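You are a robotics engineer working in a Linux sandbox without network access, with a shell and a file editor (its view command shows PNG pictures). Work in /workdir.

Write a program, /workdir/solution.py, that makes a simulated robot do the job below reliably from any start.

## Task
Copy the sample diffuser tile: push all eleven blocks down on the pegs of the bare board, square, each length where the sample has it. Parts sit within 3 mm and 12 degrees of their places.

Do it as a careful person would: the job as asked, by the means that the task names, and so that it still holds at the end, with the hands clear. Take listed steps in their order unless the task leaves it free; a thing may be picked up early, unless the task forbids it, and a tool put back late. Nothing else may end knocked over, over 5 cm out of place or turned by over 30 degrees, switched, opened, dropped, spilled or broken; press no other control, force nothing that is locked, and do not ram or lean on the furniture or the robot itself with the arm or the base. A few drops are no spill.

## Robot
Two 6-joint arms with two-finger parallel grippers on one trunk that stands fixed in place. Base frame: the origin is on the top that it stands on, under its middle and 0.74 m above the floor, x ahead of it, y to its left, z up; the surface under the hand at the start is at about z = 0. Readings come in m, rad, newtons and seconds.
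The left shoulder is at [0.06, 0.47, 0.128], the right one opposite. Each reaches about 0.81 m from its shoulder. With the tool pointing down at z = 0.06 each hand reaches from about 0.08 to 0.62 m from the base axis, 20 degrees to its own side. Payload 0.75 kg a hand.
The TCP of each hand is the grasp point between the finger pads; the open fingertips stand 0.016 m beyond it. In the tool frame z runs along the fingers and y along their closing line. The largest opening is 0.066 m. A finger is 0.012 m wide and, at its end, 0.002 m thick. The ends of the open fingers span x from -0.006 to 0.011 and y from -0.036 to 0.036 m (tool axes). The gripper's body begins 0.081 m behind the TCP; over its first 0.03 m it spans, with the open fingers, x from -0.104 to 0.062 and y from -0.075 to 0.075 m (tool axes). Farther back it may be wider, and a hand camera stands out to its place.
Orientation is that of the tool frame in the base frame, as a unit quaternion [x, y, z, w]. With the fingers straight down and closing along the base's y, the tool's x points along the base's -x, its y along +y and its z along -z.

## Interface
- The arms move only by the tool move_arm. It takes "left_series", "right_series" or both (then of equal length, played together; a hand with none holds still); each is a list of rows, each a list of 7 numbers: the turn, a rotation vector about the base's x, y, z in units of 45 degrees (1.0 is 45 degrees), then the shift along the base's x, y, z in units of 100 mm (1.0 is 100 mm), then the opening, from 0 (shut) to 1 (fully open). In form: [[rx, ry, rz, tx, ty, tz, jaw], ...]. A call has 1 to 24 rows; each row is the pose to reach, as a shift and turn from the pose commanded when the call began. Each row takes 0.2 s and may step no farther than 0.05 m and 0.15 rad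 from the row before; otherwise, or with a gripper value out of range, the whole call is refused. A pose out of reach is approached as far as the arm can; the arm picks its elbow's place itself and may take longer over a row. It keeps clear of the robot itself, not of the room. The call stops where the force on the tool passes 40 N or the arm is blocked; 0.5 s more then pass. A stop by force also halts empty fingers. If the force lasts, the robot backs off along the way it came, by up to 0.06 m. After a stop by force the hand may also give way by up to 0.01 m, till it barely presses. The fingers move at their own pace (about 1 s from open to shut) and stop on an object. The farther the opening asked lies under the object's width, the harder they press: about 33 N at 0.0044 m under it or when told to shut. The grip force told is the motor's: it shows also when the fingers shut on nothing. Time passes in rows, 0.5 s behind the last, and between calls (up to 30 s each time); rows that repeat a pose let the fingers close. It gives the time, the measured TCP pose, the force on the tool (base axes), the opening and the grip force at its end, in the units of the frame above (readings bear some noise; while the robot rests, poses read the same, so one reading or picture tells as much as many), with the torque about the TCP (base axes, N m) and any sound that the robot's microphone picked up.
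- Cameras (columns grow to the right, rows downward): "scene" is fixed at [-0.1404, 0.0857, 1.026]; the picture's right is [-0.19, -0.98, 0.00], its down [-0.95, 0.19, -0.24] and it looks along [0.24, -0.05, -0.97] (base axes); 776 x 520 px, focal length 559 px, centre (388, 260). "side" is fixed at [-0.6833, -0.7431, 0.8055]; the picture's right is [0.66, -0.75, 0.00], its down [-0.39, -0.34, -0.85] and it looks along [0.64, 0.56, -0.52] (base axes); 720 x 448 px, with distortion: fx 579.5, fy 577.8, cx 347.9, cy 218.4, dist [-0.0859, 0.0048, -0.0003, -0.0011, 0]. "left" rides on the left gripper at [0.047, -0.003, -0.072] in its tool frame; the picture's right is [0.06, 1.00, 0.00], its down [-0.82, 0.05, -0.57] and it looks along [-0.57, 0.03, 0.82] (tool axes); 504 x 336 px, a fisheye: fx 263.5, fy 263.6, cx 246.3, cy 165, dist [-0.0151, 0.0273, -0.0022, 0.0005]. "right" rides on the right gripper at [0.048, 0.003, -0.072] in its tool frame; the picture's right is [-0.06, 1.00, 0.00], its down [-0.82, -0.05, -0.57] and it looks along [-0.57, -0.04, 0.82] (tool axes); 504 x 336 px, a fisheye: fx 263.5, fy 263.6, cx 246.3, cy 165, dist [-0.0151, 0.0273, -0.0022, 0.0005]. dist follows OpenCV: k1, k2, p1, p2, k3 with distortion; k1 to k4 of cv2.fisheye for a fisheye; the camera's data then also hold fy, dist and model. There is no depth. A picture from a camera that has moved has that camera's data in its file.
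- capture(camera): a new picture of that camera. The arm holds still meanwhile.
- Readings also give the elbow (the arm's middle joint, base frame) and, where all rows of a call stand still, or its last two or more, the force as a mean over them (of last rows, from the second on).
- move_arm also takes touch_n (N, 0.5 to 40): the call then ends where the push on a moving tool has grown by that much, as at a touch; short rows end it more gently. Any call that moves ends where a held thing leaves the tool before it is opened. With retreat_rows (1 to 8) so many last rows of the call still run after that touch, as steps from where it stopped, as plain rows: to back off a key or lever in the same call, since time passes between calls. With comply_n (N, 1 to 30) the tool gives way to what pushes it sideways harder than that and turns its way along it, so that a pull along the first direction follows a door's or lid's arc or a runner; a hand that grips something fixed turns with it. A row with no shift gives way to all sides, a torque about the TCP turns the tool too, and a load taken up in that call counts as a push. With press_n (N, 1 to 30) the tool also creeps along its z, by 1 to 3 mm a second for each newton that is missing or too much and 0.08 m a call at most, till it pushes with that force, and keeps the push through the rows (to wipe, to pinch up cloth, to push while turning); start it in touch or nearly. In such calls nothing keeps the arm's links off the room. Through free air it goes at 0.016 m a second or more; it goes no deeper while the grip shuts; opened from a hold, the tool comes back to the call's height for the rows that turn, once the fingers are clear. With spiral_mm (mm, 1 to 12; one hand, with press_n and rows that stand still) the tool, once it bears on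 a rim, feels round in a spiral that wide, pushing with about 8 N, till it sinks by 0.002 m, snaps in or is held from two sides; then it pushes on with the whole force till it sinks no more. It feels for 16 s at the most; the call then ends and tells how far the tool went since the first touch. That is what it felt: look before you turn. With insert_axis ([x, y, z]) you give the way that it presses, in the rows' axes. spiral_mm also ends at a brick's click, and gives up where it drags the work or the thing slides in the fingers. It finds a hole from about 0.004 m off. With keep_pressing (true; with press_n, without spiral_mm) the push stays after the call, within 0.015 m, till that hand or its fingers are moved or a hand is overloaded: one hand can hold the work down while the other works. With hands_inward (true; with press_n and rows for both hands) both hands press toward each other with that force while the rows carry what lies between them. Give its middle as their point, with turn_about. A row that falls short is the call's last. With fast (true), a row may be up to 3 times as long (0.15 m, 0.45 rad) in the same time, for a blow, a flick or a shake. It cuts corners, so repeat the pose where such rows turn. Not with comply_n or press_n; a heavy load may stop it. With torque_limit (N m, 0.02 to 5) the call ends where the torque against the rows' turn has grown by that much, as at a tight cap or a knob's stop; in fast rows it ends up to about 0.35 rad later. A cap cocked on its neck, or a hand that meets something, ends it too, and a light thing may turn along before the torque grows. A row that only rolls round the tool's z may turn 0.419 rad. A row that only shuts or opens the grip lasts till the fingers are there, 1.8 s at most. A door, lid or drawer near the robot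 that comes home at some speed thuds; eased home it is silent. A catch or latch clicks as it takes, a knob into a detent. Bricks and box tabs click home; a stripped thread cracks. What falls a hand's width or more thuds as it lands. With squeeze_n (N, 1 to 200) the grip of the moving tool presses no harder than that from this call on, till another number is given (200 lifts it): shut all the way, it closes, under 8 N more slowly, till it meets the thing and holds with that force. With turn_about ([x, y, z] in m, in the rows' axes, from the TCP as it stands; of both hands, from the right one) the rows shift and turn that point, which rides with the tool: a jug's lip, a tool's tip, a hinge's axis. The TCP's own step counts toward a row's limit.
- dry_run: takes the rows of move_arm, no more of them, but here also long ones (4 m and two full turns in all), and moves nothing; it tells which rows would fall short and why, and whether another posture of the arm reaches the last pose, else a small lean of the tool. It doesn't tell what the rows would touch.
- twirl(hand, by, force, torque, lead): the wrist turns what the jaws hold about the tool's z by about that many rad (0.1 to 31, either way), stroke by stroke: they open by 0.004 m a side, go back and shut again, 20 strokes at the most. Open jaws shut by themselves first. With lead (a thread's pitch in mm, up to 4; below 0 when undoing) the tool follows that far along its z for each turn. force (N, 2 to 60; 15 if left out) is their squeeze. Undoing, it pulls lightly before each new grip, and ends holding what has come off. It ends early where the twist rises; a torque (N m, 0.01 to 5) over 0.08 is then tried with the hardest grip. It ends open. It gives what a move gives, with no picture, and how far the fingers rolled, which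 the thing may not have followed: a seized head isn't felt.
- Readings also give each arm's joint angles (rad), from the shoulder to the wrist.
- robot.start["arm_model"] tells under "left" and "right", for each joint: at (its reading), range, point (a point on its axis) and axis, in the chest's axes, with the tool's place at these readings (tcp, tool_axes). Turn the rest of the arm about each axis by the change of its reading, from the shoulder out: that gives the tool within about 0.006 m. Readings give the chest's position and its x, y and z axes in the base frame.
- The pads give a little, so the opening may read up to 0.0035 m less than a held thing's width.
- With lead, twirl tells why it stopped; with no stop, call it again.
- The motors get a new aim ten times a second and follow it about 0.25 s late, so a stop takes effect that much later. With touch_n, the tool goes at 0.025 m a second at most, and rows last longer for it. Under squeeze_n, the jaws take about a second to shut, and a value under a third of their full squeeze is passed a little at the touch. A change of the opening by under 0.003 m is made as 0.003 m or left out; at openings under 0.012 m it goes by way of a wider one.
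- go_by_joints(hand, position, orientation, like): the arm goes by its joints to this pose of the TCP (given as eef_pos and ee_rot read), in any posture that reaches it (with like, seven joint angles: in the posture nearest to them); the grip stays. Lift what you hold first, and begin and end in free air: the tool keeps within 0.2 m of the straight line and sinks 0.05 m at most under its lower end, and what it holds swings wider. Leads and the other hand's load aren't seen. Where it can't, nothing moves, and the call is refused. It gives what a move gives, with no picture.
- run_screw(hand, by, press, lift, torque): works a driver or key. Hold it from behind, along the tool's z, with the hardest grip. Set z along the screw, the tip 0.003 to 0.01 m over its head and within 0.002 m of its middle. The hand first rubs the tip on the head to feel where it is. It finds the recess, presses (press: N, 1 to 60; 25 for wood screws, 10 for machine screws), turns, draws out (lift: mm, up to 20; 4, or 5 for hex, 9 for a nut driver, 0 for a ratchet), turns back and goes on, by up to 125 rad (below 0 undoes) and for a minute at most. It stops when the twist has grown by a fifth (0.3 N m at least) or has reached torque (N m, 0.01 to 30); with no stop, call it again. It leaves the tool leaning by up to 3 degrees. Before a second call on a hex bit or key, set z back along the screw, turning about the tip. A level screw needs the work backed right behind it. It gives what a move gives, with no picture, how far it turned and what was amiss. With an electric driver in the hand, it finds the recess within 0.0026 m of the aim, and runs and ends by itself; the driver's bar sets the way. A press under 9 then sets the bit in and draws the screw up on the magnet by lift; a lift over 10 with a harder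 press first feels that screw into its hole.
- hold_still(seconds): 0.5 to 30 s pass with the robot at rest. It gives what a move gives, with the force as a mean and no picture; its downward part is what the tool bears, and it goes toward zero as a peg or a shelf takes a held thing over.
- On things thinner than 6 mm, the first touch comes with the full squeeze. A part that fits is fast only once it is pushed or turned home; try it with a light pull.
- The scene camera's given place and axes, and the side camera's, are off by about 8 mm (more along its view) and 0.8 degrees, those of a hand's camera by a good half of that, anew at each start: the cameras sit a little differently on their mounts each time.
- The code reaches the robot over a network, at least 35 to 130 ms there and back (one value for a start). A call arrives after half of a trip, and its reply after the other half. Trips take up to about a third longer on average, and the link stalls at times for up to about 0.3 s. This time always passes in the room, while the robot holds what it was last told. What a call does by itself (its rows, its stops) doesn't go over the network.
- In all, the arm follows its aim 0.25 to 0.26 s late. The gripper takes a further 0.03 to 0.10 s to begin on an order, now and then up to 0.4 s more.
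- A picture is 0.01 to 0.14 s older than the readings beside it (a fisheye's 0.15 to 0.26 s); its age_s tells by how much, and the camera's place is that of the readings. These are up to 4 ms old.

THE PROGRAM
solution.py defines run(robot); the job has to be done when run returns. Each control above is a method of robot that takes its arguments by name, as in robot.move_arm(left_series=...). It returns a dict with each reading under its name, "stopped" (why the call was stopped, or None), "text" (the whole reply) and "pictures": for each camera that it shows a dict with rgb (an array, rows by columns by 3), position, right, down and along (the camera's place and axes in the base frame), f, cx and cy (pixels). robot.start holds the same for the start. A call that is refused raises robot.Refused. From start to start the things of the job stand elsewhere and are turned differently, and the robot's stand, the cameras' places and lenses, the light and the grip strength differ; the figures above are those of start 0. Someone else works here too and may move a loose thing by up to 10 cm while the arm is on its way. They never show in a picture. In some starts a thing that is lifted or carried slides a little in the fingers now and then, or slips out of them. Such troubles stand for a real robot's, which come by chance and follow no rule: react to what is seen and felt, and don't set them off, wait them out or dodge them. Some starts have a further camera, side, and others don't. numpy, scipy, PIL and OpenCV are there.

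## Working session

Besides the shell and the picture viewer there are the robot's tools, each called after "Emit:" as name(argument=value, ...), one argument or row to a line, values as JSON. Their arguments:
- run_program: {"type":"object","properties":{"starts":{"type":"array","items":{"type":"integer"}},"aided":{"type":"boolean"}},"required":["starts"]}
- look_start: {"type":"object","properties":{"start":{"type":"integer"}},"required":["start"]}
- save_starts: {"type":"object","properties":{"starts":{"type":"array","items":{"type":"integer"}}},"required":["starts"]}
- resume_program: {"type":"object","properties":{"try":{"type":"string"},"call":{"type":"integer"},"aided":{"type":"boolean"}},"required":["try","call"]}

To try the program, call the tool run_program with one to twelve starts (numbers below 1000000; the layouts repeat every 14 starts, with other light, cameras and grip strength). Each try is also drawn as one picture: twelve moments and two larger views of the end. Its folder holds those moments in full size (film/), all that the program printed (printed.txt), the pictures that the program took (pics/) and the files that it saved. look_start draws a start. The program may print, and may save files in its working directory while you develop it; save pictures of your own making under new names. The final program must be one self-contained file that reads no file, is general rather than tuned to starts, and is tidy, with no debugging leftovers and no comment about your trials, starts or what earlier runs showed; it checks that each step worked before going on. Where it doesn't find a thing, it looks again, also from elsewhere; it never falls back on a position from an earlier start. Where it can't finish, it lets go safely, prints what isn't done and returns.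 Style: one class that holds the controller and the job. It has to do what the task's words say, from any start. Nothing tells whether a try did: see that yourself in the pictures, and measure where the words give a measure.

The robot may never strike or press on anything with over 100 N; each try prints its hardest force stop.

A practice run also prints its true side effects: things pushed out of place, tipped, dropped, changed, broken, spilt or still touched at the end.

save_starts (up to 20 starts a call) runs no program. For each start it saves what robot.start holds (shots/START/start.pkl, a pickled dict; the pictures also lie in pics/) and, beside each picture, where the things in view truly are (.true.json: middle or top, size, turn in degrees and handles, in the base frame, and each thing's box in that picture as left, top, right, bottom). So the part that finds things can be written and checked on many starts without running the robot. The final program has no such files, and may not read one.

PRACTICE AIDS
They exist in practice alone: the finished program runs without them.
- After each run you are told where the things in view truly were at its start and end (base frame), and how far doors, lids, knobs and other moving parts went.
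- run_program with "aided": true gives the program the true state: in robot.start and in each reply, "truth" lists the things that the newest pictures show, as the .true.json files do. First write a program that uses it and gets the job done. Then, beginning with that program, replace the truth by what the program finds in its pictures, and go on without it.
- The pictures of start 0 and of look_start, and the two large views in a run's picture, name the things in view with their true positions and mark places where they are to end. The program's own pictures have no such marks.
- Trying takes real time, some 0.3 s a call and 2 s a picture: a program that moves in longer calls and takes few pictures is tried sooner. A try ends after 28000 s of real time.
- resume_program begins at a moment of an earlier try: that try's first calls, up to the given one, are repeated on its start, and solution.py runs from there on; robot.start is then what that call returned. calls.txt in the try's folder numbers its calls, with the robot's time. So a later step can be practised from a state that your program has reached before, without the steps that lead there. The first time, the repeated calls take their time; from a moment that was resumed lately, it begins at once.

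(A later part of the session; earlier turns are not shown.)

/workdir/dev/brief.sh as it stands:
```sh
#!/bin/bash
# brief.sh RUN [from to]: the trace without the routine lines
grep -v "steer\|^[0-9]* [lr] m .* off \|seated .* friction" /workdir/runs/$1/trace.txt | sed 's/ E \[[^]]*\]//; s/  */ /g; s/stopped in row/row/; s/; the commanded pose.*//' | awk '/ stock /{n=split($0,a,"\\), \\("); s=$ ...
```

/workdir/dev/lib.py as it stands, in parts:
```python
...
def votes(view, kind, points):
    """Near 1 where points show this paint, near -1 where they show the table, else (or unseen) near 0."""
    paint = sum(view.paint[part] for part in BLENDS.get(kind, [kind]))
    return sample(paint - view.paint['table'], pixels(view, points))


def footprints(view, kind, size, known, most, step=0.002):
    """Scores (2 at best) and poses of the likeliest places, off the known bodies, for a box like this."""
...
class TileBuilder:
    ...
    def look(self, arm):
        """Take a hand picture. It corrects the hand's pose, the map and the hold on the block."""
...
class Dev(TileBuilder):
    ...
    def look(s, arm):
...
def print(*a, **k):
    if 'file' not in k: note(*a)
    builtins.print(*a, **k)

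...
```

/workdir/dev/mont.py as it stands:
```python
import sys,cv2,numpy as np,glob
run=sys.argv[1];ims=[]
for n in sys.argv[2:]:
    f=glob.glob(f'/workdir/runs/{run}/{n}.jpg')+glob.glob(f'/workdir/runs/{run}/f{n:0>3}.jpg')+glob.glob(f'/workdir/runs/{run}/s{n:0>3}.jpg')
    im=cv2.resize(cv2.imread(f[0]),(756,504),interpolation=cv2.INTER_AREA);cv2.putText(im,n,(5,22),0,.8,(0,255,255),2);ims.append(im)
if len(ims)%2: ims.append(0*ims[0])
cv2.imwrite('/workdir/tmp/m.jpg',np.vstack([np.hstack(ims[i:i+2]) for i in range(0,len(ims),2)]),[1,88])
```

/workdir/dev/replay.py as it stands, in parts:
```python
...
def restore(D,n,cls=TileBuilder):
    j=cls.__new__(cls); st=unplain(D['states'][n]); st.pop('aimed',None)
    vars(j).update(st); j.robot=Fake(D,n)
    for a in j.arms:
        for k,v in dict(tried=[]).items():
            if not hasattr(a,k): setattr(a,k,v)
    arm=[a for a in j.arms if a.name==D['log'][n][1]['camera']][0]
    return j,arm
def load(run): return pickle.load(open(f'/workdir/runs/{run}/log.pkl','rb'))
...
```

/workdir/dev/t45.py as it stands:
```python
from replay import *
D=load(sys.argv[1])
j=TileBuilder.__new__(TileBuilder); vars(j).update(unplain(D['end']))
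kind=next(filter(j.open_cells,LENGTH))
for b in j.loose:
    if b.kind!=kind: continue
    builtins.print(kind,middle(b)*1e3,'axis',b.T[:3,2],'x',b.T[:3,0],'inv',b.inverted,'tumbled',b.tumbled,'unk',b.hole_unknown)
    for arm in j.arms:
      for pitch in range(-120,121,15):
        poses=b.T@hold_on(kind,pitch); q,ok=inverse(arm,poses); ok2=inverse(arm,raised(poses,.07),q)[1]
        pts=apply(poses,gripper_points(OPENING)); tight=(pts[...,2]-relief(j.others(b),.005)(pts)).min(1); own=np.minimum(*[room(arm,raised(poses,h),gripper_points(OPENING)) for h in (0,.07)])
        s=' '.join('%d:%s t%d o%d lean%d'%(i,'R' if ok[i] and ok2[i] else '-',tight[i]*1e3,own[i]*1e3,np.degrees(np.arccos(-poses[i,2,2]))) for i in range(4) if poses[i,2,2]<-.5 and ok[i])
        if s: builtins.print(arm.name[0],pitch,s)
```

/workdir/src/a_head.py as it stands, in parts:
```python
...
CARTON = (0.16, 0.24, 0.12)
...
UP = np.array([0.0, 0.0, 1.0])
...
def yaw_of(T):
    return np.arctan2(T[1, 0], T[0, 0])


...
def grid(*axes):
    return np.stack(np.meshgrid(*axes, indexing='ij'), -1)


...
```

Emit:
run_program(
  starts=[22,33,42,20],
  aided=true,
)

```text
start 22: the program ran to its end; ended at 385 s after 217 calls; force stops 1, the hardest at 40 N; side effects: df block is still touched; df block is still touched; picture: runs/028_start22/film.png
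truly, at the start (base frame, m): pegged diffuser board middle [0.151, -0.057, 0.015], turned -81.0 degrees; medium diffuser block middle [0.014, 0.109, 0.028], turned -65.0 degrees; short diffuser block middle [0.007, -0.322, 0.015], turned -73.0 degrees; long diffuser block middle [0.029, -0.127, 0.04], turned -66.0 degrees; short diffuser block middle [0.134, 0.224, 0.015], turned -93.0 degrees; short diffuser block middle [0.185, -0.329, 0.015], turned -90.0 degrees; extra long diffuser block middle [0.117, 0.091, 0.053], turned -121.0 degrees; long diffuser block middle [0.272, 0.059, 0.04], turned -79.0 degrees; long diffuser block middle [0.095, -0.232, 0.04], turned -57.0 degrees; short diffuser block middle [0.197, 0.258, 0.015], turned -86.0 degrees; extra long diffuser block middle [0.189, -0.262, 0.053], turned -116.0 degrees; medium diffuser block middle [0.192, -0.197, 0.028], turned -83.0 degrees; sample diffuser tile middle [0.425, 0.0, 0.062], turned -68.0 degrees; sample sign middle [0.346, -0.262, 0.107], turned -92.0 degrees; offcuts carton middle [0.5, 0.408, 0.06], turned -86.0 degrees
truly, at the end (base frame, m): pegged diffuser board middle [0.151, -0.046, 0.015], turned -80.0 degrees; medium diffuser block middle [0.014, 0.109, 0.028], turned -65.0 degrees; short diffuser block middle [0.007, -0.322, 0.015], turned -73.0 degrees; long diffuser block middle [0.029, -0.127, 0.04], turned -66.0 degrees; short diffuser block middle [0.199, 0.243, 0.018], turned -91.0 degrees; short diffuser block middle [0.184, -0.022, 0.07], turned -79.0 degrees; extra long diffuser block middle [0.117, 0.091, 0.053], turned -121.0 degrees; long diffuser block middle [0.272, 0.059, 0.04], turned -79.0 degrees; long diffuser block middle [0.095, -0.232, 0.04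], turned -57.0 degrees; short diffuser block middle [0.164, -0.002, 0.037], turned 66.0 degrees; extra long diffuser block middle [0.189, -0.262, 0.053], turned -116.0 degrees; medium diffuser block middle [0.192, -0.197, 0.028], turned -83.0 degrees; sample diffuser tile middle [0.425, 0.0, 0.062], turned -68.0 degrees; sample sign middle [0.346, -0.262, 0.107], turned -92.0 degrees; offcuts carton middle [0.5, 0.408, 0.06], turned -86.0 degrees
Trouble: dropped on purpose
Trouble: the board is not where it was
Trouble: the left arm was stopped on its way
Trouble: the beige block is not as it was
Trouble: the right arm was stopped on its way
Trouble: the way is out of reach of the right arm
Trouble: the way is out of reach of the right arm
Trouble: the way is out of reach of the right arm
Not done: 4 beige still to be seated.
Not done: 2 orange still to be seated.
Not done: 3 teal still to be seated.
Not done: 2 brown still to be seated.
Trouble: the way is out of reach of the right arm
Trouble: the way is out of reach of the right arm
Trouble: the way is out of reach of the right arm

start 33: the program ran to its end; ended at 799 s after 769 calls; force stops 0; side effects: none; picture: runs/028_start33/film.png
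truly, at the start (base frame, m): pegged diffuser board middle [0.153, -0.06, 0.015], turned -97.0 degrees; medium diffuser block middle [-0.034, 0.119, 0.028], turned -67.0 degrees; short diffuser block middle [0.127, -0.304, 0.015], turned -67.0 degrees; long diffuser block middle [0.117, -0.229, 0.04], turned -103.0 degrees; short diffuser block middle [0.162, 0.234, 0.015], turned -83.0 degrees; short diffuser block middle [0.227, -0.275, 0.015], turned -109.0 degrees; extra long diffuser block middle [0.141, 0.131, 0.053], turned -100.0 degrees; long diffuser block middle [0.252, 0.178, 0.04], turned -43.0 degrees; long diffuser block middle [0.0, -0.146, 0.04], turned -118.0 degrees; short diffuser block middle [0.114, 0.317, 0.015], turned -120.0 degrees; extra long diffuser block middle [0.273, -0.193, 0.053], turned -127.0 degrees; medium diffuser block middle [0.187, -0.214, 0.028], turned -100.0 degrees; sample sign middle [0.456, -0.253, 0.107], turned -79.0 degrees; sample diffuser tile middle [0.428, 0.094, 0.062], turned -56.0 degrees; offcuts carton middle [0.5, 0.408, 0.06], turned -86.0 degrees
truly, at the end (base frame, m): pegged diffuser board middle [0.163, -0.13, 0.015], turned -90.0 degrees; medium diffuser block middle [-0.034, 0.119, 0.028], turned -67.0 degrees; short diffuser block middle [0.2, -0.111, 0.033], turned -90.0 degrees; long diffuser block middle [0.12, -0.257, 0.04], turned -88.0 degrees; short diffuser block middle [0.163, -0.073, 0.033], turned 176.0 degrees; short diffuser block middle [0.145, -0.141, 0.033], turned 119.0 degrees; extra long diffuser block middle [0.141, 0.131, 0.053], turned -100.0 degrees; long diffuser block middle [0.252, 0.178, 0.04], turned -43.0 degrees; long diffuser block middle [0.0, -0.146, 0.04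], turned -118.0 degrees; short diffuser block middle [0.22, 0.061, 0.015], turned -45.0 degrees; extra long diffuser block middle [0.273, -0.193, 0.053], turned -127.0 degrees; medium diffuser block middle [0.192, -0.255, 0.028], turned -88.0 degrees; offcuts carton middle [0.5, 0.408, 0.06], turned -86.0 degrees; sample sign middle [0.456, -0.253, 0.107], turned -79.0 degrees
Trouble: dropped on purpose
Trouble: the block has shifted in the fingers
Trouble: the block has shifted in the fingers
Trouble: the block does not find its peg
Trouble: the block does not find its peg
Trouble: the block does not find its peg
Trouble: the board is not where it was
Trouble: the beige block is not as it was
Trouble: the beige block is not as it was
Trouble: the hand does not get round the beige block
Not done: 2 beige still to be seated.
Not done: 2 orange still to be seated.
Not done: 3 teal still to be seated.
Not done: 2 brown still to be seated.

start 42: the program ran to its end; ended at 440 s after 201 calls; force stops 0; side effects: none; picture: runs/028_start42/film.png
truly, at the start (base frame, m): pegged diffuser board middle [0.162, -0.006, 0.015], turned -65.0 degrees; medium diffuser block middle [0.02, 0.186, 0.028], turned -102.0 degrees; short diffuser block middle [0.089, -0.236, 0.015], turned -75.0 degrees; long diffuser block middle [0.25, -0.155, 0.04], turned -76.0 degrees; short diffuser block middle [0.128, 0.216, 0.015], turned -99.0 degrees; short diffuser block middle [0.175, -0.326, 0.015], turned -75.0 degrees; extra long diffuser block middle [0.026, 0.094, 0.053], turned -103.0 degrees; long diffuser block middle [0.211, 0.199, 0.04], turned -89.0 degrees; long diffuser block middle [0.003, -0.237, 0.04], turned -72.0 degrees; short diffuser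 block middle [0.238, 0.269, 0.015], turned -118.0 degrees; extra long diffuser block middle [0.111, -0.159, 0.053], turned -73.0 degrees; medium diffuser block middle [0.206, -0.226, 0.028], turned -109.0 degrees; sample diffuser tile middle [0.391, -0.04, 0.062], turned -83.0 degrees; offcuts carton middle [0.5, 0.408, 0.06], turned -86.0 degrees; sample sign middle [0.441, -0.312, 0.107], turned -100.0 degrees
truly, at the end (base frame, m): pegged diffuser board middle [0.163, -0.005, 0.015], turned -66.0 degrees; medium diffuser block middle [0.02, 0.186, 0.028], turned -102.0 degrees; short diffuser block middle [0.136, 0.001, 0.043], turned 30.0 degrees; long diffuser block middle [0.25, -0.155, 0.04], turned -76.0 degrees; short diffuser block middle [0.139, 0.047, 0.033], turned -66.0 degrees; short diffuser block middle [0.189, 0.027, 0.033], turned 115.0 degrees; extra long diffuser block middle [0.026, 0.094, 0.053], turned -103.0 degrees; long diffuser block middle [0.211, 0.199, 0.04], turned -89.0 degrees; long diffuser block middle [0.003, -0.237, 0.04], turned -72.0 degrees; short diffuser block middle [0.152, -0.072, 0.033], turned -66.0 degrees; extra long diffuser block middle [0.111, -0.159, 0.053], turned -73.0 degrees; medium diffuser block middle [0.206, -0.226, 0.028], turned -109.0 degrees; sample sign middle [0.441, -0.312, 0.107], turned -100.0 degrees; offcuts carton middle [0.5, 0.408, 0.06], turned -86.0 degrees
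Trouble: dropped on purpose
Trouble: the beige block is not as it was
Trouble: dropped on purpose
Trouble: the beige block is the wrong way round
Trouble: dropped on purpose
Trouble: the beige block is not as it was
Trouble: the beige block is the wrong way round
Trouble: no beige block can be brought to its place
Trouble: no beige block can be brought to its place
Trouble: no beige block can be brought to its place
Trouble: no beige block can be brought to its place
Trouble: no beige block can be brought to its place
Trouble: no beige block can be brought to its place
Trouble: no beige block can be brought to its place
Trouble: no beige block can be brought to its place
Not done: 1 beige still to be seated.
Not done: 2 orange still to be seated.
Not done: 3 teal still to be seated.
Not done: 2 brown still to be seated.

start 20: the program ran to its end; ended at 802 s after 625 calls; force stops 0; side effects: none; picture: runs/028_start20/film.png
truly, at the start (base frame, m): pegged diffuser board middle [0.156, -0.073, 0.015], turned -75.0 degrees; medium diffuser block middle [0.004, 0.15, 0.028], turned -88.0 degrees; short diffuser block middle [0.047, -0.264, 0.015], turned -69.0 degrees; long diffuser block middle [0.137, -0.25, 0.04], turned -99.0 degrees; short diffuser block middle [0.095, 0.308, 0.015], turned -84.0 degrees; short diffuser block middle [0.187, -0.325, 0.015], turned -125.0 degrees; extra long diffuser block middle [0.032, 0.095, 0.053], turned -82.0 degrees; long diffuser block middle [0.123, 0.204, 0.04], turned -48.0 degrees; long diffuser block middle [-0.019, -0.224, 0.04], turned -72.0 degrees; short diffuser block middle [0.183, 0.273, 0.015], turned -46.0 degrees; extra long diffuser block middle [0.312, -0.171, 0.053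], turned -92.0 degrees; medium diffuser block middle [0.222, -0.239, 0.028], turned -65.0 degrees; sample sign middle [0.402, -0.324, 0.107], turned -88.0 degrees; sample diffuser tile middle [0.407, 0.076, 0.062], turned -54.0 degrees; offcuts carton middle [0.5, 0.408, 0.06], turned -86.0 degrees
truly, at the end (base frame, m): pegged diffuser board middle [0.156, -0.075, 0.015], turned -74.0 degrees; medium diffuser block middle [0.103, -0.03, 0.046], turned 16.0 degrees; short diffuser block middle [0.114, -0.067, 0.033], turned -164.0 degrees; long diffuser block middle [0.171, -0.13, 0.058], turned -164.0 degrees; short diffuser block middle [0.14, -0.02, 0.033], turned 16.0 degrees; short diffuser block middle [0.135, -0.14, 0.033], turned -73.0 degrees; extra long diffuser block middle [0.15, -0.057, 0.071], turned -74.0 degrees; long diffuser block middle [0.177, -0.01, 0.058], turned -71.0 degrees; long diffuser block middle [0.124, -0.104, 0.058], turned -74.0 degrees; short diffuser block middle [0.187, -0.047, 0.033], turned -75.0 degrees; extra long diffuser block middle [0.198, -0.083, 0.071], turned -75.0 degrees; medium diffuser block middle [0.208, -0.12, 0.046], turned -165.0 degrees; sample sign middle [0.402, -0.324, 0.107], turned -88.0 degrees; offcuts carton middle [0.5, 0.408, 0.06], turned -86.0 degrees
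Trouble: dropped on purpose
Trouble: the beige block is the wrong way round
Trouble: dropped on purpose
Trouble: dropped on purpose
Trouble: the orange block is the wrong way round
Trouble: dropped on purpose
Trouble: the teal block is the wrong way round
Trouble: dropped on purpose
Trouble: the brown block is the wrong way round
```

```bash
cd /workdir; dev/brief.sh 028_start22 1 70 230
```

```text
5 stock 12: 'be', 441, 300, 15)]
7 l m 0.96/764 b0.95 F [-2. 6. -1.] 0.3s
10 r m 0.96/611 b0.95 F [-1. -3. -2.] 0.3s
12 r m 0.00/0 b0.00 F [0. 1. 1.] 0.2s
15 l m 0.46/71 b0.00 F [-0. -1. 2.] 0.2s
pattern te be br or be br - te or be te be scenery 17 carton [array([500., 400.])] mounts [array([-1.23, -2.23, -2.11]), array([-7.22, 4.29, 6.6 ])]
== move left beige [199.62 259.63] cell 1 cost 2.2 pitch 0 0.9s
18 l m 0.99/173 b0.00 pick err [-8.59 5.85 76.24 1.28 -0.92 -3.75] seen 0.99 hole -0.00 F [ 1. -2. 0.] 0.1s
20 l m 0.99/152 b0.00 pick err [-1.45 2.46 25.87 0.51 0.68 -0.26] seen 0.99 hole -0.01 F [ 0. -1. 2.] 0.1s
22 l m 0.99/187 b0.00 pick err [ 0.06 0.38 -1. 0.39 0.4 0.09] seen 0.99 hole 0.01 F [-0. -0. 1.] 0.1s
23 gripped 0.0352 33.0
drop at 35
Trouble: dropped on purpose
29 stock 10: 'be', 188, -331, 15)]
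31 r m 0.95/592 b0.97 F [-1. -4. -2.] 0.1s
31 stock 11: 'be*', 270, -208, 86)]
== move left beige [135.47 224.53] cell 1 cost 2.3 pitch 0 1.0s
35 l m 0.95/228 b0.47 pick err [-0.98 1.67 65.97 0.18 0.22 0.45] seen 1.00 hole -0.01 F [-1. 1. 1.] 0.1s
37 l m 0.97/220 b0.03 pick err [-0.8 1.33 29.48 0.19 0.37 -0.59] seen 0.99 hole -0.01 F [-1. -1. 2.] 0.1s
39 l m 0.99/226 b0.00 pick err [-0.38 0.11 0.36 -0.1 0.16 0.18] seen 1.00 hole -0.01 F [ 0. -0. 2.] 0.1s
40 gripped 0.0352 33.2
Trouble: the board is not where it was
84 move_arm ["left hand out of reach, approached as far as the arm can: row 1 (row 1: the arm can't take that pose from this posture; short by 0.049 m and 0.122 rad"]
Trouble: the left arm was stopped on its way
88 stock 10: 'be*', 270, -208, 86)]
90 l m 1.00/56 b0.13 held 0.97 foot [ 1.26 -0.03 13.08] low 33.1 F [-2. 1. 1.] 0.1s
92 l m 1.00/33 b0.00 held 0.97 foot [ 1.38 -0.02 12.88] low 8.0 F [-0. 0. 1.] 0.1s
96 l m 1.00/190 b0.63 F [ 0. 0. -1.] 0.1s
== move right beige [ 277.22 -214.04] cell 11 cost 3.6 pitch 0 0.7s
101 r m 0.75/453 b0.93 pick err [ 7.15 -0.85 66.45 -0.77 0.98 -0.34] seen 0.14 hole -0.01 F [-0. -0. 1.] 0.3s
101 stock 10: 'be-', 205, 241, 18)]
Trouble: the beige block is not as it was
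104 stock 10: 'be-', 203, 241, 18)]
106 r m 0.96/591 b0.98 F [-1. -3. -2.] 0.1s
106 stock 11: 'be-', 203, 242, 18 'be-*', 341, -11, 74)]
== move right beige [ 186.51 -333.26] cell 1 cost 7.8 pitch 0 0.4s
109 r m 0.92/568 b0.89 pick err [-0.12 -3.2 72.01 0.23 0.24 -0.18] seen 0.99 hole 0.01 F [-1. 2. 1.] 0.2s
111 r m 0.98/423 b1.00 pick err [ 0.16 -1.5 28.76 -0.18 0.04 0.38] seen 1.00 hole -0.01 F [ 1. -0. 2.] 0.1s
113 r m 0.96/413 b1.00 pick err [ 2.63 1.8 0.36 -0.02 -0.04 0.08] seen 0.99 hole 0.00 F [1. 0. 1.] 0.1s
115 r m 0.96/394 b1.00 pick err [-0.1 -1.15 -0.37 -0.85 0.68 0.15] seen 0.99 hole 0.01 F [ 1. -0. -1.] 0.1s
116 gripped 0.0354 32.9
215 STOPPED row 3 (right hand): the force on the tool passed its limit at 40 N (the readings are from after the stop)
Trouble: the right arm was stopped on its way
Trouble: the way is out of reach of the right arm
Trouble: the way is out of reach of the right arm
Trouble: the way is out of reach of the right arm
Not done: 4 beige still to be seated.
Not done: 2 orange still to be seated.
Not done: 3 teal still to be seated.
Not done: 2 brown still to be seated.
Trouble: the way is out of reach of the right arm
Trouble: the way is out of reach of the right arm
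Trouble: the way is out of reach of the right arm
```

```bash
cd /workdir; python3 dev/mont.py 028_start22 s029 s031 f042 f060 f015 s106; sed -n '/^40 gripped/,/^88 stock/p' runs/028_start22/trace.txt | grep -v steer | sed 's/ E \[[^]]*\]//; s/  */ /g' | cut -c1-150; sed -n '/^116 gripped/,/^215/p' runs/028_start22/trace.txt | grep -v steer | sed 's/ E \[[^]]*\]//; s/  */ /g' | cut -c1-150 | awk 'NR%3==1'
```

```text
40 gripped 0.0352 33.2
42 l m 0.85/399 b0.90 off [5.29 5.74] z 42.3 tilt 0.6 yaw -0.5 | held 0.94 foot [-1.15 0.05 25.3 ] F [-1. 4. -1.] 0.2s
44 l m 0.88/371 b0.91 off [ 5.89 -3.39] z 35.6 tilt 7.7 yaw 0.9 | held 0.92 foot [ 1.03 -0.03 23.98] F [ 1. 5. 14.] 1.9s
46 l m 0.76/392 b0.85 off [ 2.18 -2.52] z 35.9 tilt 0.4 yaw 0.2 | held 0.91 foot [ 1.66 -0.13 23.45] F [ 4. -4. 12.] 0.3s
48 l m 0.79/378 b0.82 off [ 1.98 -6.35] z 35.5 tilt 5.3 yaw 0.6 | held 0.91 foot [ 3.28 -0.13 21.57] F [ 2. -1. 18.] 2.0s
50 l m 0.75/365 b0.83 off [-0.75 -4.01] z 35.9 tilt 0.2 yaw 0.1 | held 0.98 foot [ 3.67 -0.12 21.26] F [ 2. -3. 9.] 0.2s
52 l m 0.77/371 b0.88 off [-0.14 -7.52] z 35.3 tilt 4.6 yaw 0.4 | held 0.92 foot [ 4.47 -0.19 19.29] F [ 2. 0. 23.] 1.8s
54 l m 0.78/343 b0.84 off [-1.31 -6. ] z 36.0 tilt 1.0 yaw -0.0 | held 0.88 foot [ 4.87 -0.24 18.37] F [ 1. -2. 16.] 0.3s
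56 l m 0.75/322 b0.83 off [ 0.44 -8.5 ] z 36.0 tilt 4.3 yaw 0.8 | held 0.84 foot [ 5.55 -0.26 16.72] F [-1. 0. 22.] 2.0s
58 l m 0.80/338 b0.79 off [-0.67 -6.33] z 36.8 tilt 1.3 yaw 1.3 | held 0.94 foot [ 5.84 -0.27 16.29] F [-2. -2. 16.] 0.3s
60 l m 0.79/369 b0.77 off [ 1.09 -8.65] z 36.7 tilt 2.3 yaw 1.4 | held 0.80 foot [ 6.26 -0.2 15.46] F [-1. 2. 20.] 0.3s
63 l m 0.76/377 b0.68 off [ 3.66 -8.07] z 37.7 tilt 2.1 yaw 3.6 | held 0.86 foot [ 5.7 -0.16 14.66] F [-5. -5. 22.] 0.3s
83 l m 0.58/338 b0.54 off [26.26 -3.09] z 34.6 tilt 2.4 yaw 4.9 | held 0.86 foot [ 1.33 -0.03 12.88] F [ 2. -1. 24.] 1.9s
Trouble: the board is not where it was
84 move_arm ["left hand out of reach, approached as far as the arm can: row 1 (row 1: the arm can't take that pose from this posture; short by 0.049 m
Trouble: the left arm was stopped on its way
88 stock [('br', 121, 88, 52), ('te', 275, 57, 40), ('be', 9, -325, 15), ('te', 97, -235, 40), ('te', 31, -130, 40), ('or', 17, 107, 28), ('or', 195, 
116 gripped 0.0354 32.9
122 r m 0.95/186 b0.91 off [ 1.38 -0.73] z 35.1 tilt 3.0 yaw 0.0 | held 0.92 foot [-3.23 -0.02 24.23] F [-1. -4. 21.] 0.1s
128 r m 0.97/186 b0.95 off [2.12 0.84] z 35.3 tilt 3.0 yaw -0.0 | held 0.88 foot [-3.33 -0.07 23.96] F [-1. -3. 22.] 0.1s
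134 r m 0.96/183 b0.93 off [2.01 1.79] z 35.4 tilt 3.2 yaw 0.2 | held 0.89 foot [-3.34 -0.1 23.91] F [ 0. -1. 23.] 0.1s
140 r m 0.97/185 b0.96 off [2.54 2.37] z 35.1 tilt 3.5 yaw 0.6 | held 0.83 foot [-3.44 -0.06 23.55] F [ 0. -2. 20.] 0.1s
146 r m 0.97/146 b0.95 off [2.1 2.95] z 35.4 tilt 1.9 yaw 0.4 | held 0.77 foot [-4.03 -0.25 18.75] F [ 0. -4. 21.] 1.8s
152 r m 0.95/152 b0.93 off [0.97 2.21] z 35.3 tilt 4.5 yaw 0.3 | held 0.78 foot [-4.2 -0.31 17.76] F [-1. -2. 19.] 1.9s
158 r m 0.98/185 b0.98 off [1.76 1.8 ] z 35.5 tilt 4.7 yaw 0.7 | held 0.83 foot [-4.68 -0.4 15.8 ] F [ 1. -4. 21.] 0.1s
164 r m 0.97/184 b0.97 off [3. 2.62] z 35.2 tilt 4.6 yaw 0.1 | held 0.88 foot [-4.77 -0.56 14.52] F [ 0. -4. 23.] 0.1s
170 r m 0.97/181 b0.99 off [3.02 2.67] z 35.3 tilt 3.2 yaw 0.2 | held 0.88 foot [-4.59 -0.65 13.09] F [ 0. -3. 21.] 0.1s
176 r m 0.97/190 b0.99 off [2.27 2.11] z 35.3 tilt 3.3 yaw 0.3 | held 0.84 foot [-4.74 -0.67 12.15] F [-1. -5. 23.] 0.1s
182 r m 0.92/219 b0.95 off [0.9 1.15] z 35.3 tilt 3.4 yaw 0.3 | held 0.91 foot [-4.55 -0.46 11.57] F [ 0. 1. 23.] 0.1s
188 r m 0.95/223 b0.95 off [0.68 1.6 ] z 35.5 tilt 1.7 yaw 0.1 | held 0.82 foot [-4.54 -0.41 11.34] F [-1. -3. 21.] 0.1s
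194 r m 0.94/223 b0.95 off [0.42 0.78] z 35.4 tilt 1.7 yaw 0.3 | held 0.87 foot [-4.36 -0.45 11.54] F [ -2. -12. 24.] 0.1s
200 r m 0.95/227 b0.95 off [-0.09 0.37] z 35.4 tilt 0.7 yaw -0.1 | held 0.89 foot [-4.42 -0.44 11.49] F [-0. -5. 24.] 0.1s
206 r m 0.94/228 b0.94 off [-0.81 0.49] z 36.1 tilt 1.6 yaw -0.2 | held 0.83 foot [-4.62 -0.17 10.87] F [-1. -1. 20.] 0.1s
212 r m 0.93/227 b0.94 off [-0.1 1.03] z 35.7 tilt 0.6 yaw 0.2 | held 0.83 foot [-4.44 -0.21 11.44] F [ 0. 1. 22.] 0.1s
```

View /workdir/tmp/m.jpg

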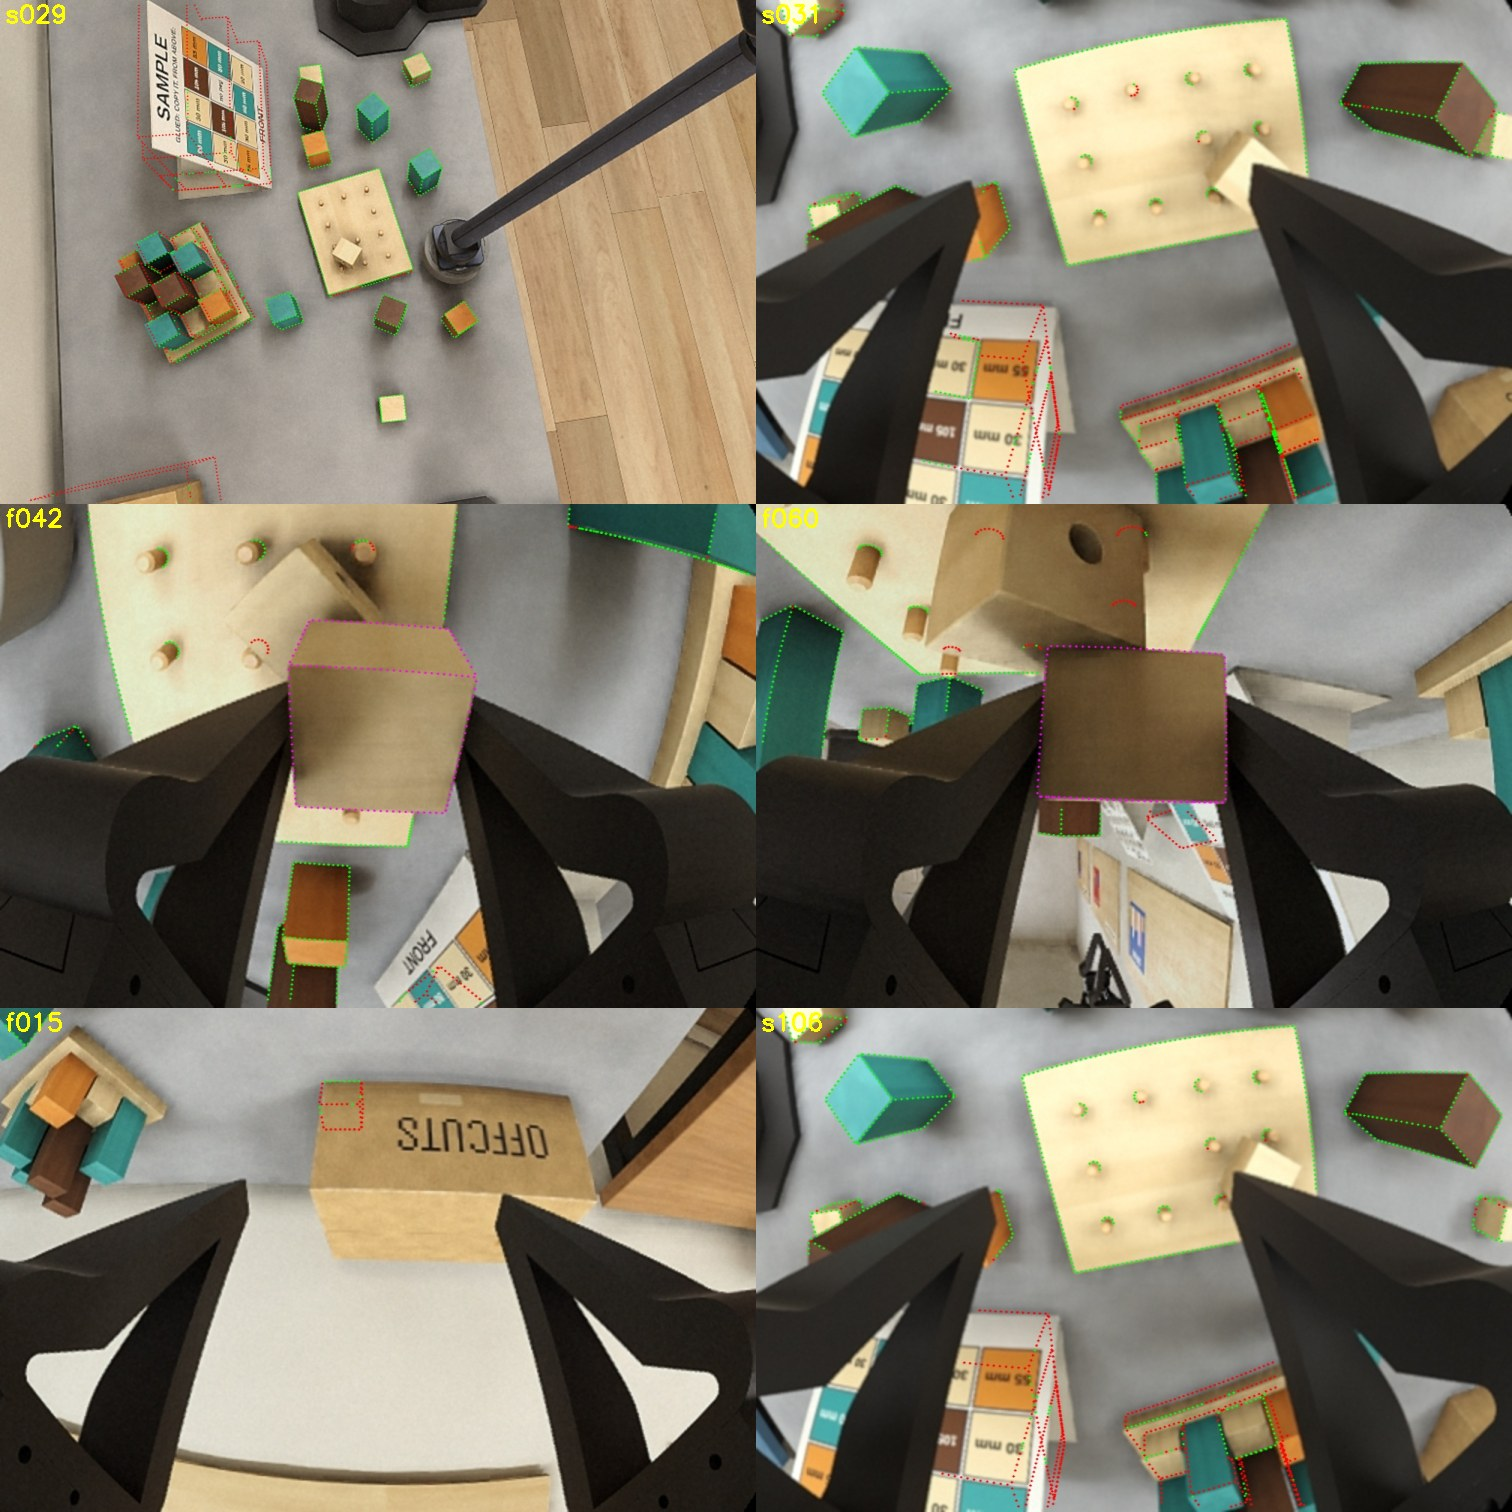

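```bash
cd /workdir; dev/brief.sh 028_start33 1 200 200 | grep -v "pick err\| low " | head -50; echo; dev/brief.sh 028_start42 1 200 200 | grep -v "pick err\| low " | sed -n '6,48p'
```

```text
5 stock 11: 'te', 230, 190, 40)]
7 l m 0.96/514 b0.96 F [-1. 6. -1.] 0.4s
10 r m 0.97/495 b0.97 F [-1. -3. -0.] 0.2s
12 r m 0.80/24 b0.00 F [1. 2. 1.] 0.2s
15 l m 0.00/0 b0.00 F [ 1. -1. 1.] 0.2s
pattern te be br or be br - te or be te be scenery 17 carton [array([490., 410.])] mounts [array([-0.1 , -5.91, -1.04]), array([-1.45, 0.41, -1.98])]
== move left beige [158.65 241.71] cell 4 cost 2.8 pitch 0 0.9s
23 gripped 0.0355 26.5
35 l m 0.97/462 b0.96 F [ 0. 1. -2.] 0.1s
== move right beige [ 230.47 -270.57] cell 11 cost 4.4 pitch 12 0.7s
46 gripped 0.0355 26.7
drop at 41
Trouble: dropped on purpose
52 stock 9: 'te', 251, 187, 40)]
54 r m 0.96/538 b0.95 F [-1. -3. -1.] 0.1s
54 stock 10: 'be-*', 353, -200, 91)]
== move right beige [ 130.08 -299.11] cell 1 cost 7.0 pitch 0 0.5s
62 gripped 0.0355 26.4
78 r m 0.94/492 b0.91 F [-0. 1. -1.] 0.2s
== move left beige [110.24 325.9 ] cell 9 cost 8.7 pitch 24 0.5s
88 gripped 0.0353 26.6
Trouble: the block has shifted in the fingers
152 stock 8: 'be-*', 353, -200, 91)]
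160 l m 0.99/171 b0.00 F [-1. 0. -2.] 0.1s
== move left beige [195.27 300.06] cell None cost 1.6 pitch 45 1.7s
 target [210. 300. 0.] axis [0. 0. 1.]
168 gripped 0.0353 27.1
177 l m 0.96/408 b0.07 F [-1. 0. -2.] 0.1s
== move left beige [211.1 299.92] cell 9 cost 5.1 pitch 0 0.4s
185 gripped 0.0355 26.8
Trouble: the block has shifted in the fingers
206 stock 8: 'be-*', 353, -200, 91)]
214 l m 0.99/208 b0.00 F [-1. 1. -2.] 0.1s
== move left beige [240. 299.21] cell 9 cost 4.9 pitch 12 0.4s
224 gripped 0.0355 26.6
Trouble: the block does not find its peg
350 stock 8: 'be-*', 353, -200, 91)]
358 l m 0.98/296 b0.00 F [-0. -1. -1.] 0.1s
== move left beige [270.73 298.71] cell 11 cost 4.4 pitch 12 0.4s
368 gripped 0.0353 26.9
Trouble: the block does not find its peg
492 stock 8: 'be-*', 353, -200, 91)]
500 l m 0.98/194 b0.00 F [-1. -0. -1.] 0.1s
== move left beige [271.68 297.37] cell 9 cost 5.2 pitch 0 0.3s
510 gripped 0.0355 27.5
Trouble: the block does not find its peg
634 stock 8: 'be-*', 353, -200, 91)]
642 l m 0.99/120 b0.00 F [-1. -0. -2.] 0.1s
== move left beige [270.05 329.98] cell 9 cost 4.7 pitch 0 0.3s
652 gripped 0.0355 27.3

pattern te be br or be br - te or be te be scenery 17 carton [array([530., 365.])] mounts [array([-0.61, 2.65, -6.54]), array([-1.87, -2.71, -0.08])]
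== move left beige [124.72 215.18] cell 1 cost 2.1 pitch 0 0.9s
23 gripped 0.0353 31.7
drop at 3
Trouble: dropped on purpose
29 stock 11: 'be', 146, 245, 15)]
== move left beige [145.64 244.58] cell 1 cost 2.2 pitch 0 0.9s
32 stock 11: 'be-', 145, 244, 18)]
Trouble: the beige block is not as it was
35 stock 11: 'be-', 145, 244, 18)]
== move left beige [235.5 269.86] cell 11 cost 2.3 pitch 0 0.7s
43 gripped 0.0357 31.7
55 l m 0.94/572 b0.94 F [-0. 0. -1.] 0.2s
== move right beige [ 87.24 -239.12] cell 1 cost 4.5 pitch 0 0.6s
64 gripped 0.0357 32.2
drop at 35
Trouble: dropped on purpose
70 stock 9: 'be-', 146, 243, 18)]
72 r m 0.94/634 b0.94 F [-1. -4. -1.] 0.2s
72 stock 10: 'be-', 146, 243, 18 'be-*', 132, 1, 39)]
== move right beige [ 173.8 -329.58] cell 1 cost 5.8 pitch 12 0.4s
81 gripped 0.0353 31.0
96 r m 0.98/433 b1.00 F [-0. -0. -1.] 0.2s
== move left beige [136.66 229.78] cell None cost 5.6 pitch 55 1.2s
 target [300. 180. 0.] axis [ 0. -0. 1.]
100 l m 0.96/367 b0.95 F [ 1. 2. -1.] 0.1s
Trouble: the beige block is the wrong way round
103 stock 9: 'be-', 145, 243, 18 'be-*', 133, 0, 41)]
== move left beige [136.75 230.78] cell None cost 5.6 pitch 55 1.1s
 target [300. 180. 0.] axis [ 0. -0. 1.]
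111 gripped 0.035 32.1
120 l m 0.91/438 b0.85 F [-0. -0. -2.] 0.1s
== move left beige [299.95 175.81] cell 4 cost 4.7 pitch 0 0.3s
128 gripped 0.035 31.7
drop at 6
131 move_arm ['heard: thud']
Trouble: dropped on purpose
134 stock 9: 'be-*', 133, 0, 43 'be', 332, 179, 15)]
== move left beige [331.99 178.87] cell 4 cost 4.7 pitch 0 0.3s
137 stock 9: 'be-*', 133, 0, 43 'be-', 331, 179, 18)]
Trouble: the beige block is not as it was
140 stock 9: 'be-*', 133, 0, 42 'be-', 332, 178, 18)]
== move left beige [329.51 193. ] cell None cost 3.9 pitch 45 1.6s
```

```bash
cd /workdir; python3 dev/mont.py 028_start33 s052 s054 028 f090 s152 f015 2>/dev/null || python3 dev/mont.py 028_start33 s052 s054 f090 s152; cp tmp/m.jpg tmp/m1.jpg; python3 dev/mont.py 028_start42 f015 s072 f096 s200 2>/dev/null || python3 dev/mont.py 028_start42 f015 s072 f096 s134; cd dev; python3 t45.py 028_start42 2>&1 | head -3
```

```text
beige [132.    -1.95  40.68] axis [-0.5   0.86 -0.02] x [-0.72 -0.41  0.56] inv False tumbled True unk True
Traceback (most recent call last):
  File "/workdir/dev/t45.py", line 10, in <module>
```

View /workdir/tmp/m1.jpg

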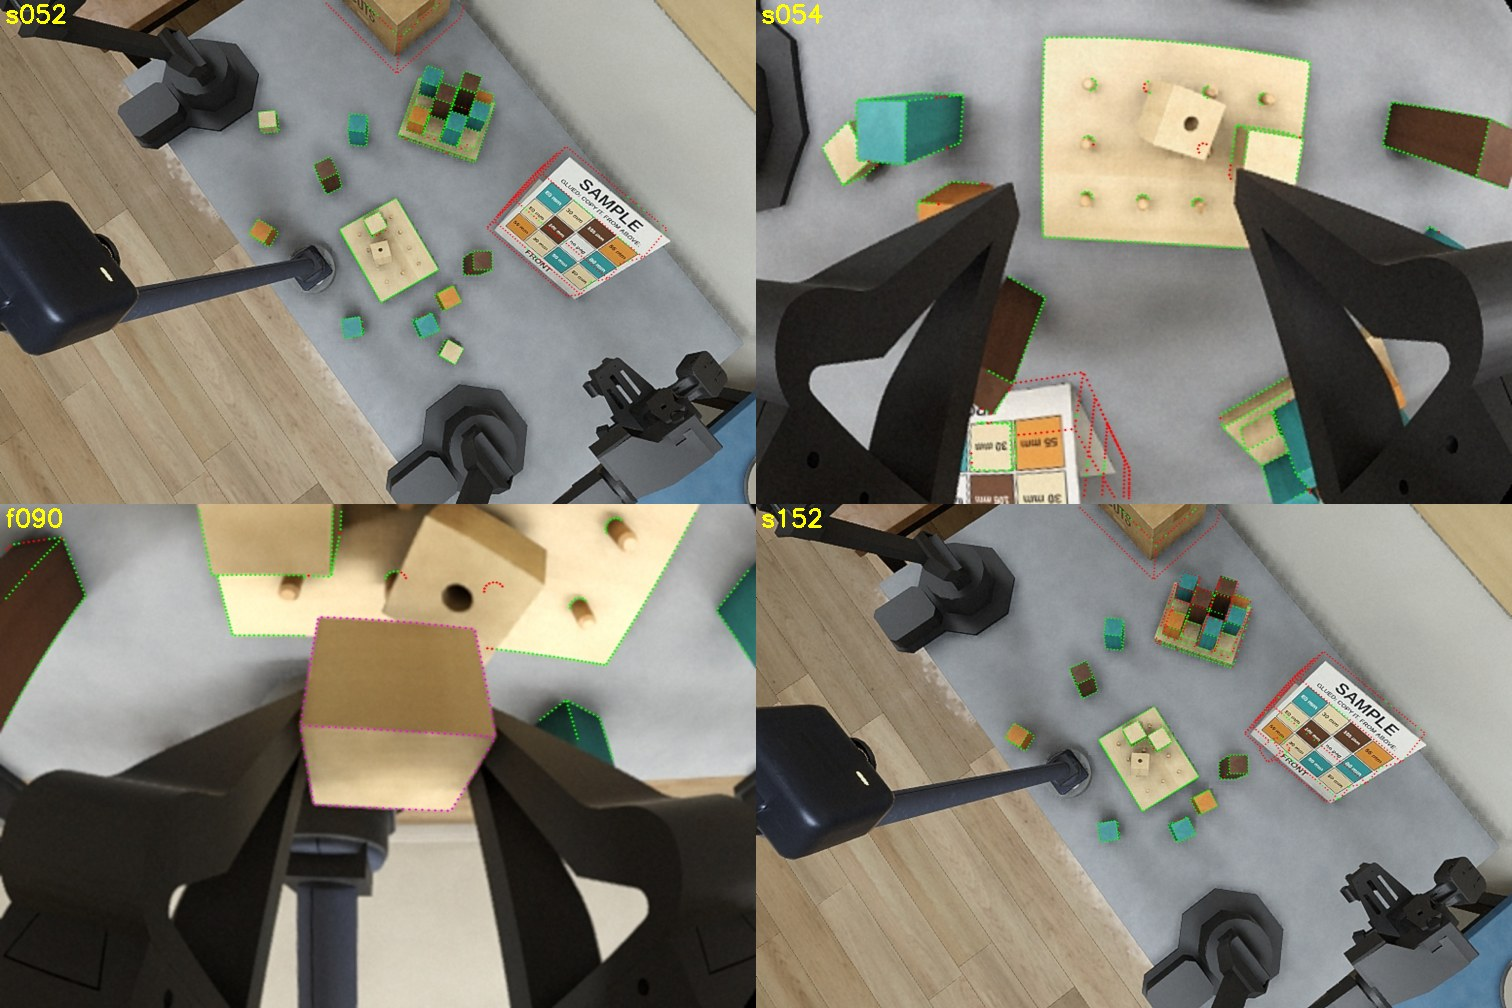

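View /workdir/tmp/m.jpg

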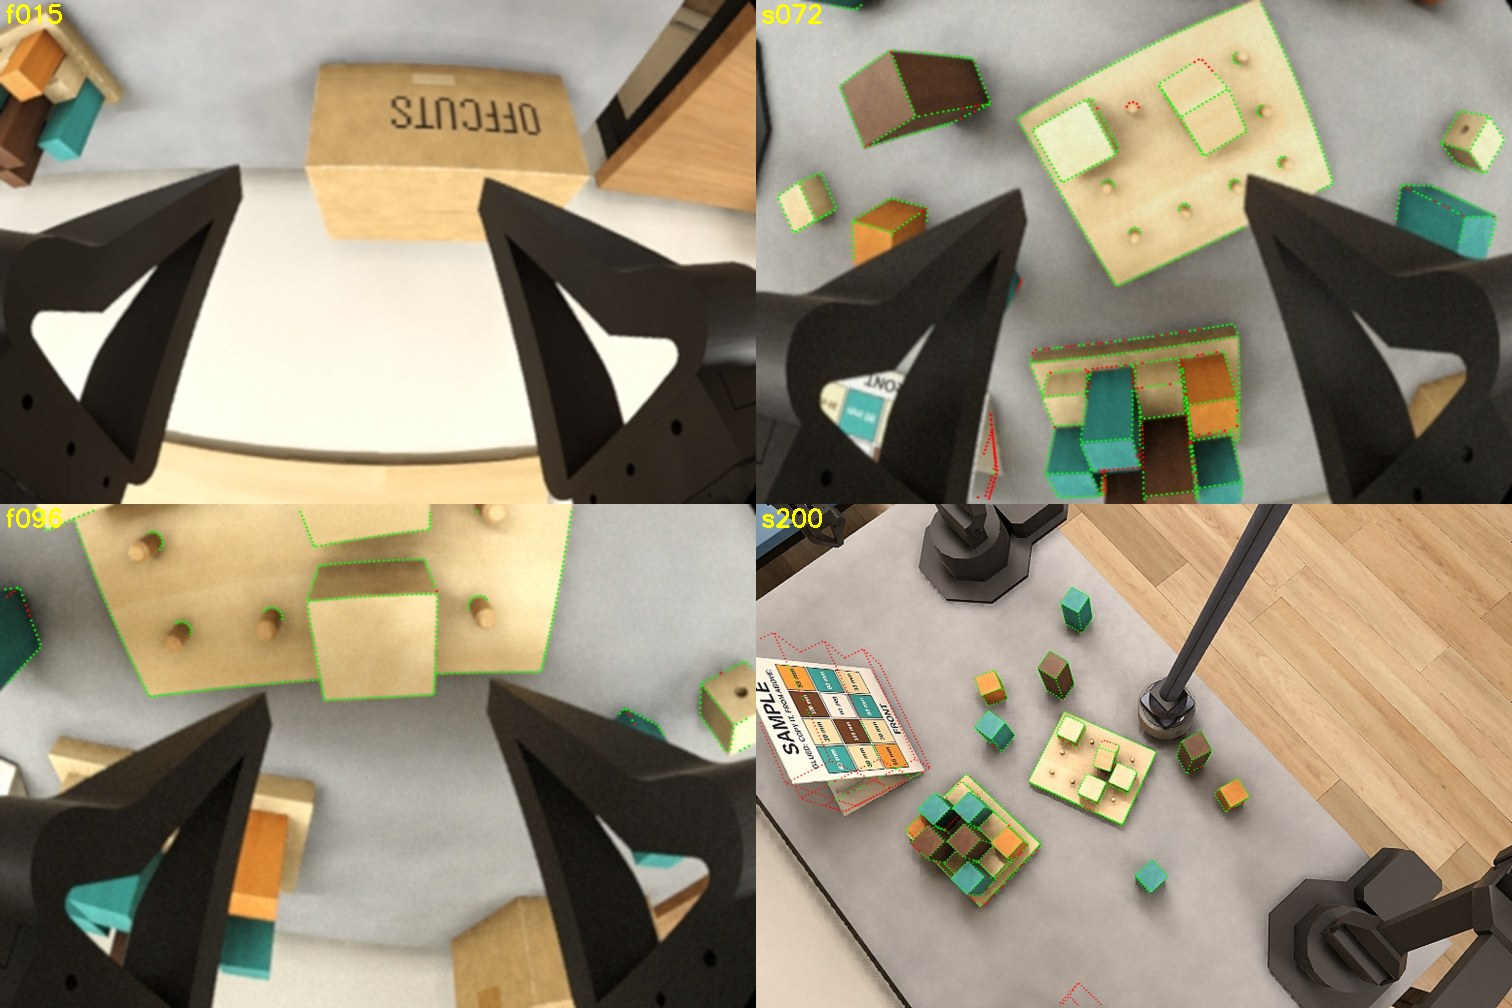

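```bash
cd /workdir/dev; cat > t52.py <<'E'
from replay import *
ims=[]
for run in sys.argv[1:]:
    D=load(run); j,arm=restore(D,15); v=j.look(arm)
    r=footprints(v,'card',CARTON,[j.board]+j.sample+j.sign,2,0.005)
    builtins.print(run,[(round(float(a),2),(T[:2,3]*1e3).round().tolist(),round(yaw_of(T)*57.3)) for a,T in r], v.white)
    feet=grid(np.arange(0.2,0.68,.005),np.arange(0.1,0.65,.005),[0.])[:,:,0]
    filled=np.min([votes(v,'card',feet+l*UP) for l in .12*np.linspace(.05,.95,6)],0)
    a=cv2.resize(np.uint8(127+127*filled),(385,336),interpolation=cv2.INTER_NEAREST)
    p=np.uint8(255*np.dstack([v.paint['table'],v.paint['beige'],v.paint['orange']+v.paint['brown']]).clip(0,1))
    ims.append(np.hstack([v.picture['rgb'][...,::-1],p,np.dstack([a]*3)]))
cv2.imwrite('../tmp/m.jpg',np.vstack(ims))
E
python3 t52.py 028_start42 028_start22 028_start33 028_start20
```

```text
028_start42 [(1.07, [530.0, 365.0], -83), (0.59, [510.0, 490.0], -68)] [0.01 0.02 5.3 ]
028_start22 [(1.06, [500.0, 400.0], 3), (0.26, [540.0, 520.0], -47)] [-0.    0.01  5.18]
028_start33 [(1.23, [490.0, 410.0], 7), (0.3, [475.0, 535.0], 7)] [-0.01  0.01  5.17]
028_start20 [(1.13, [495.0, 405.0], 3), (0.24, [480.0, 530.0], 7)] [-0.    0.01  4.82]
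```

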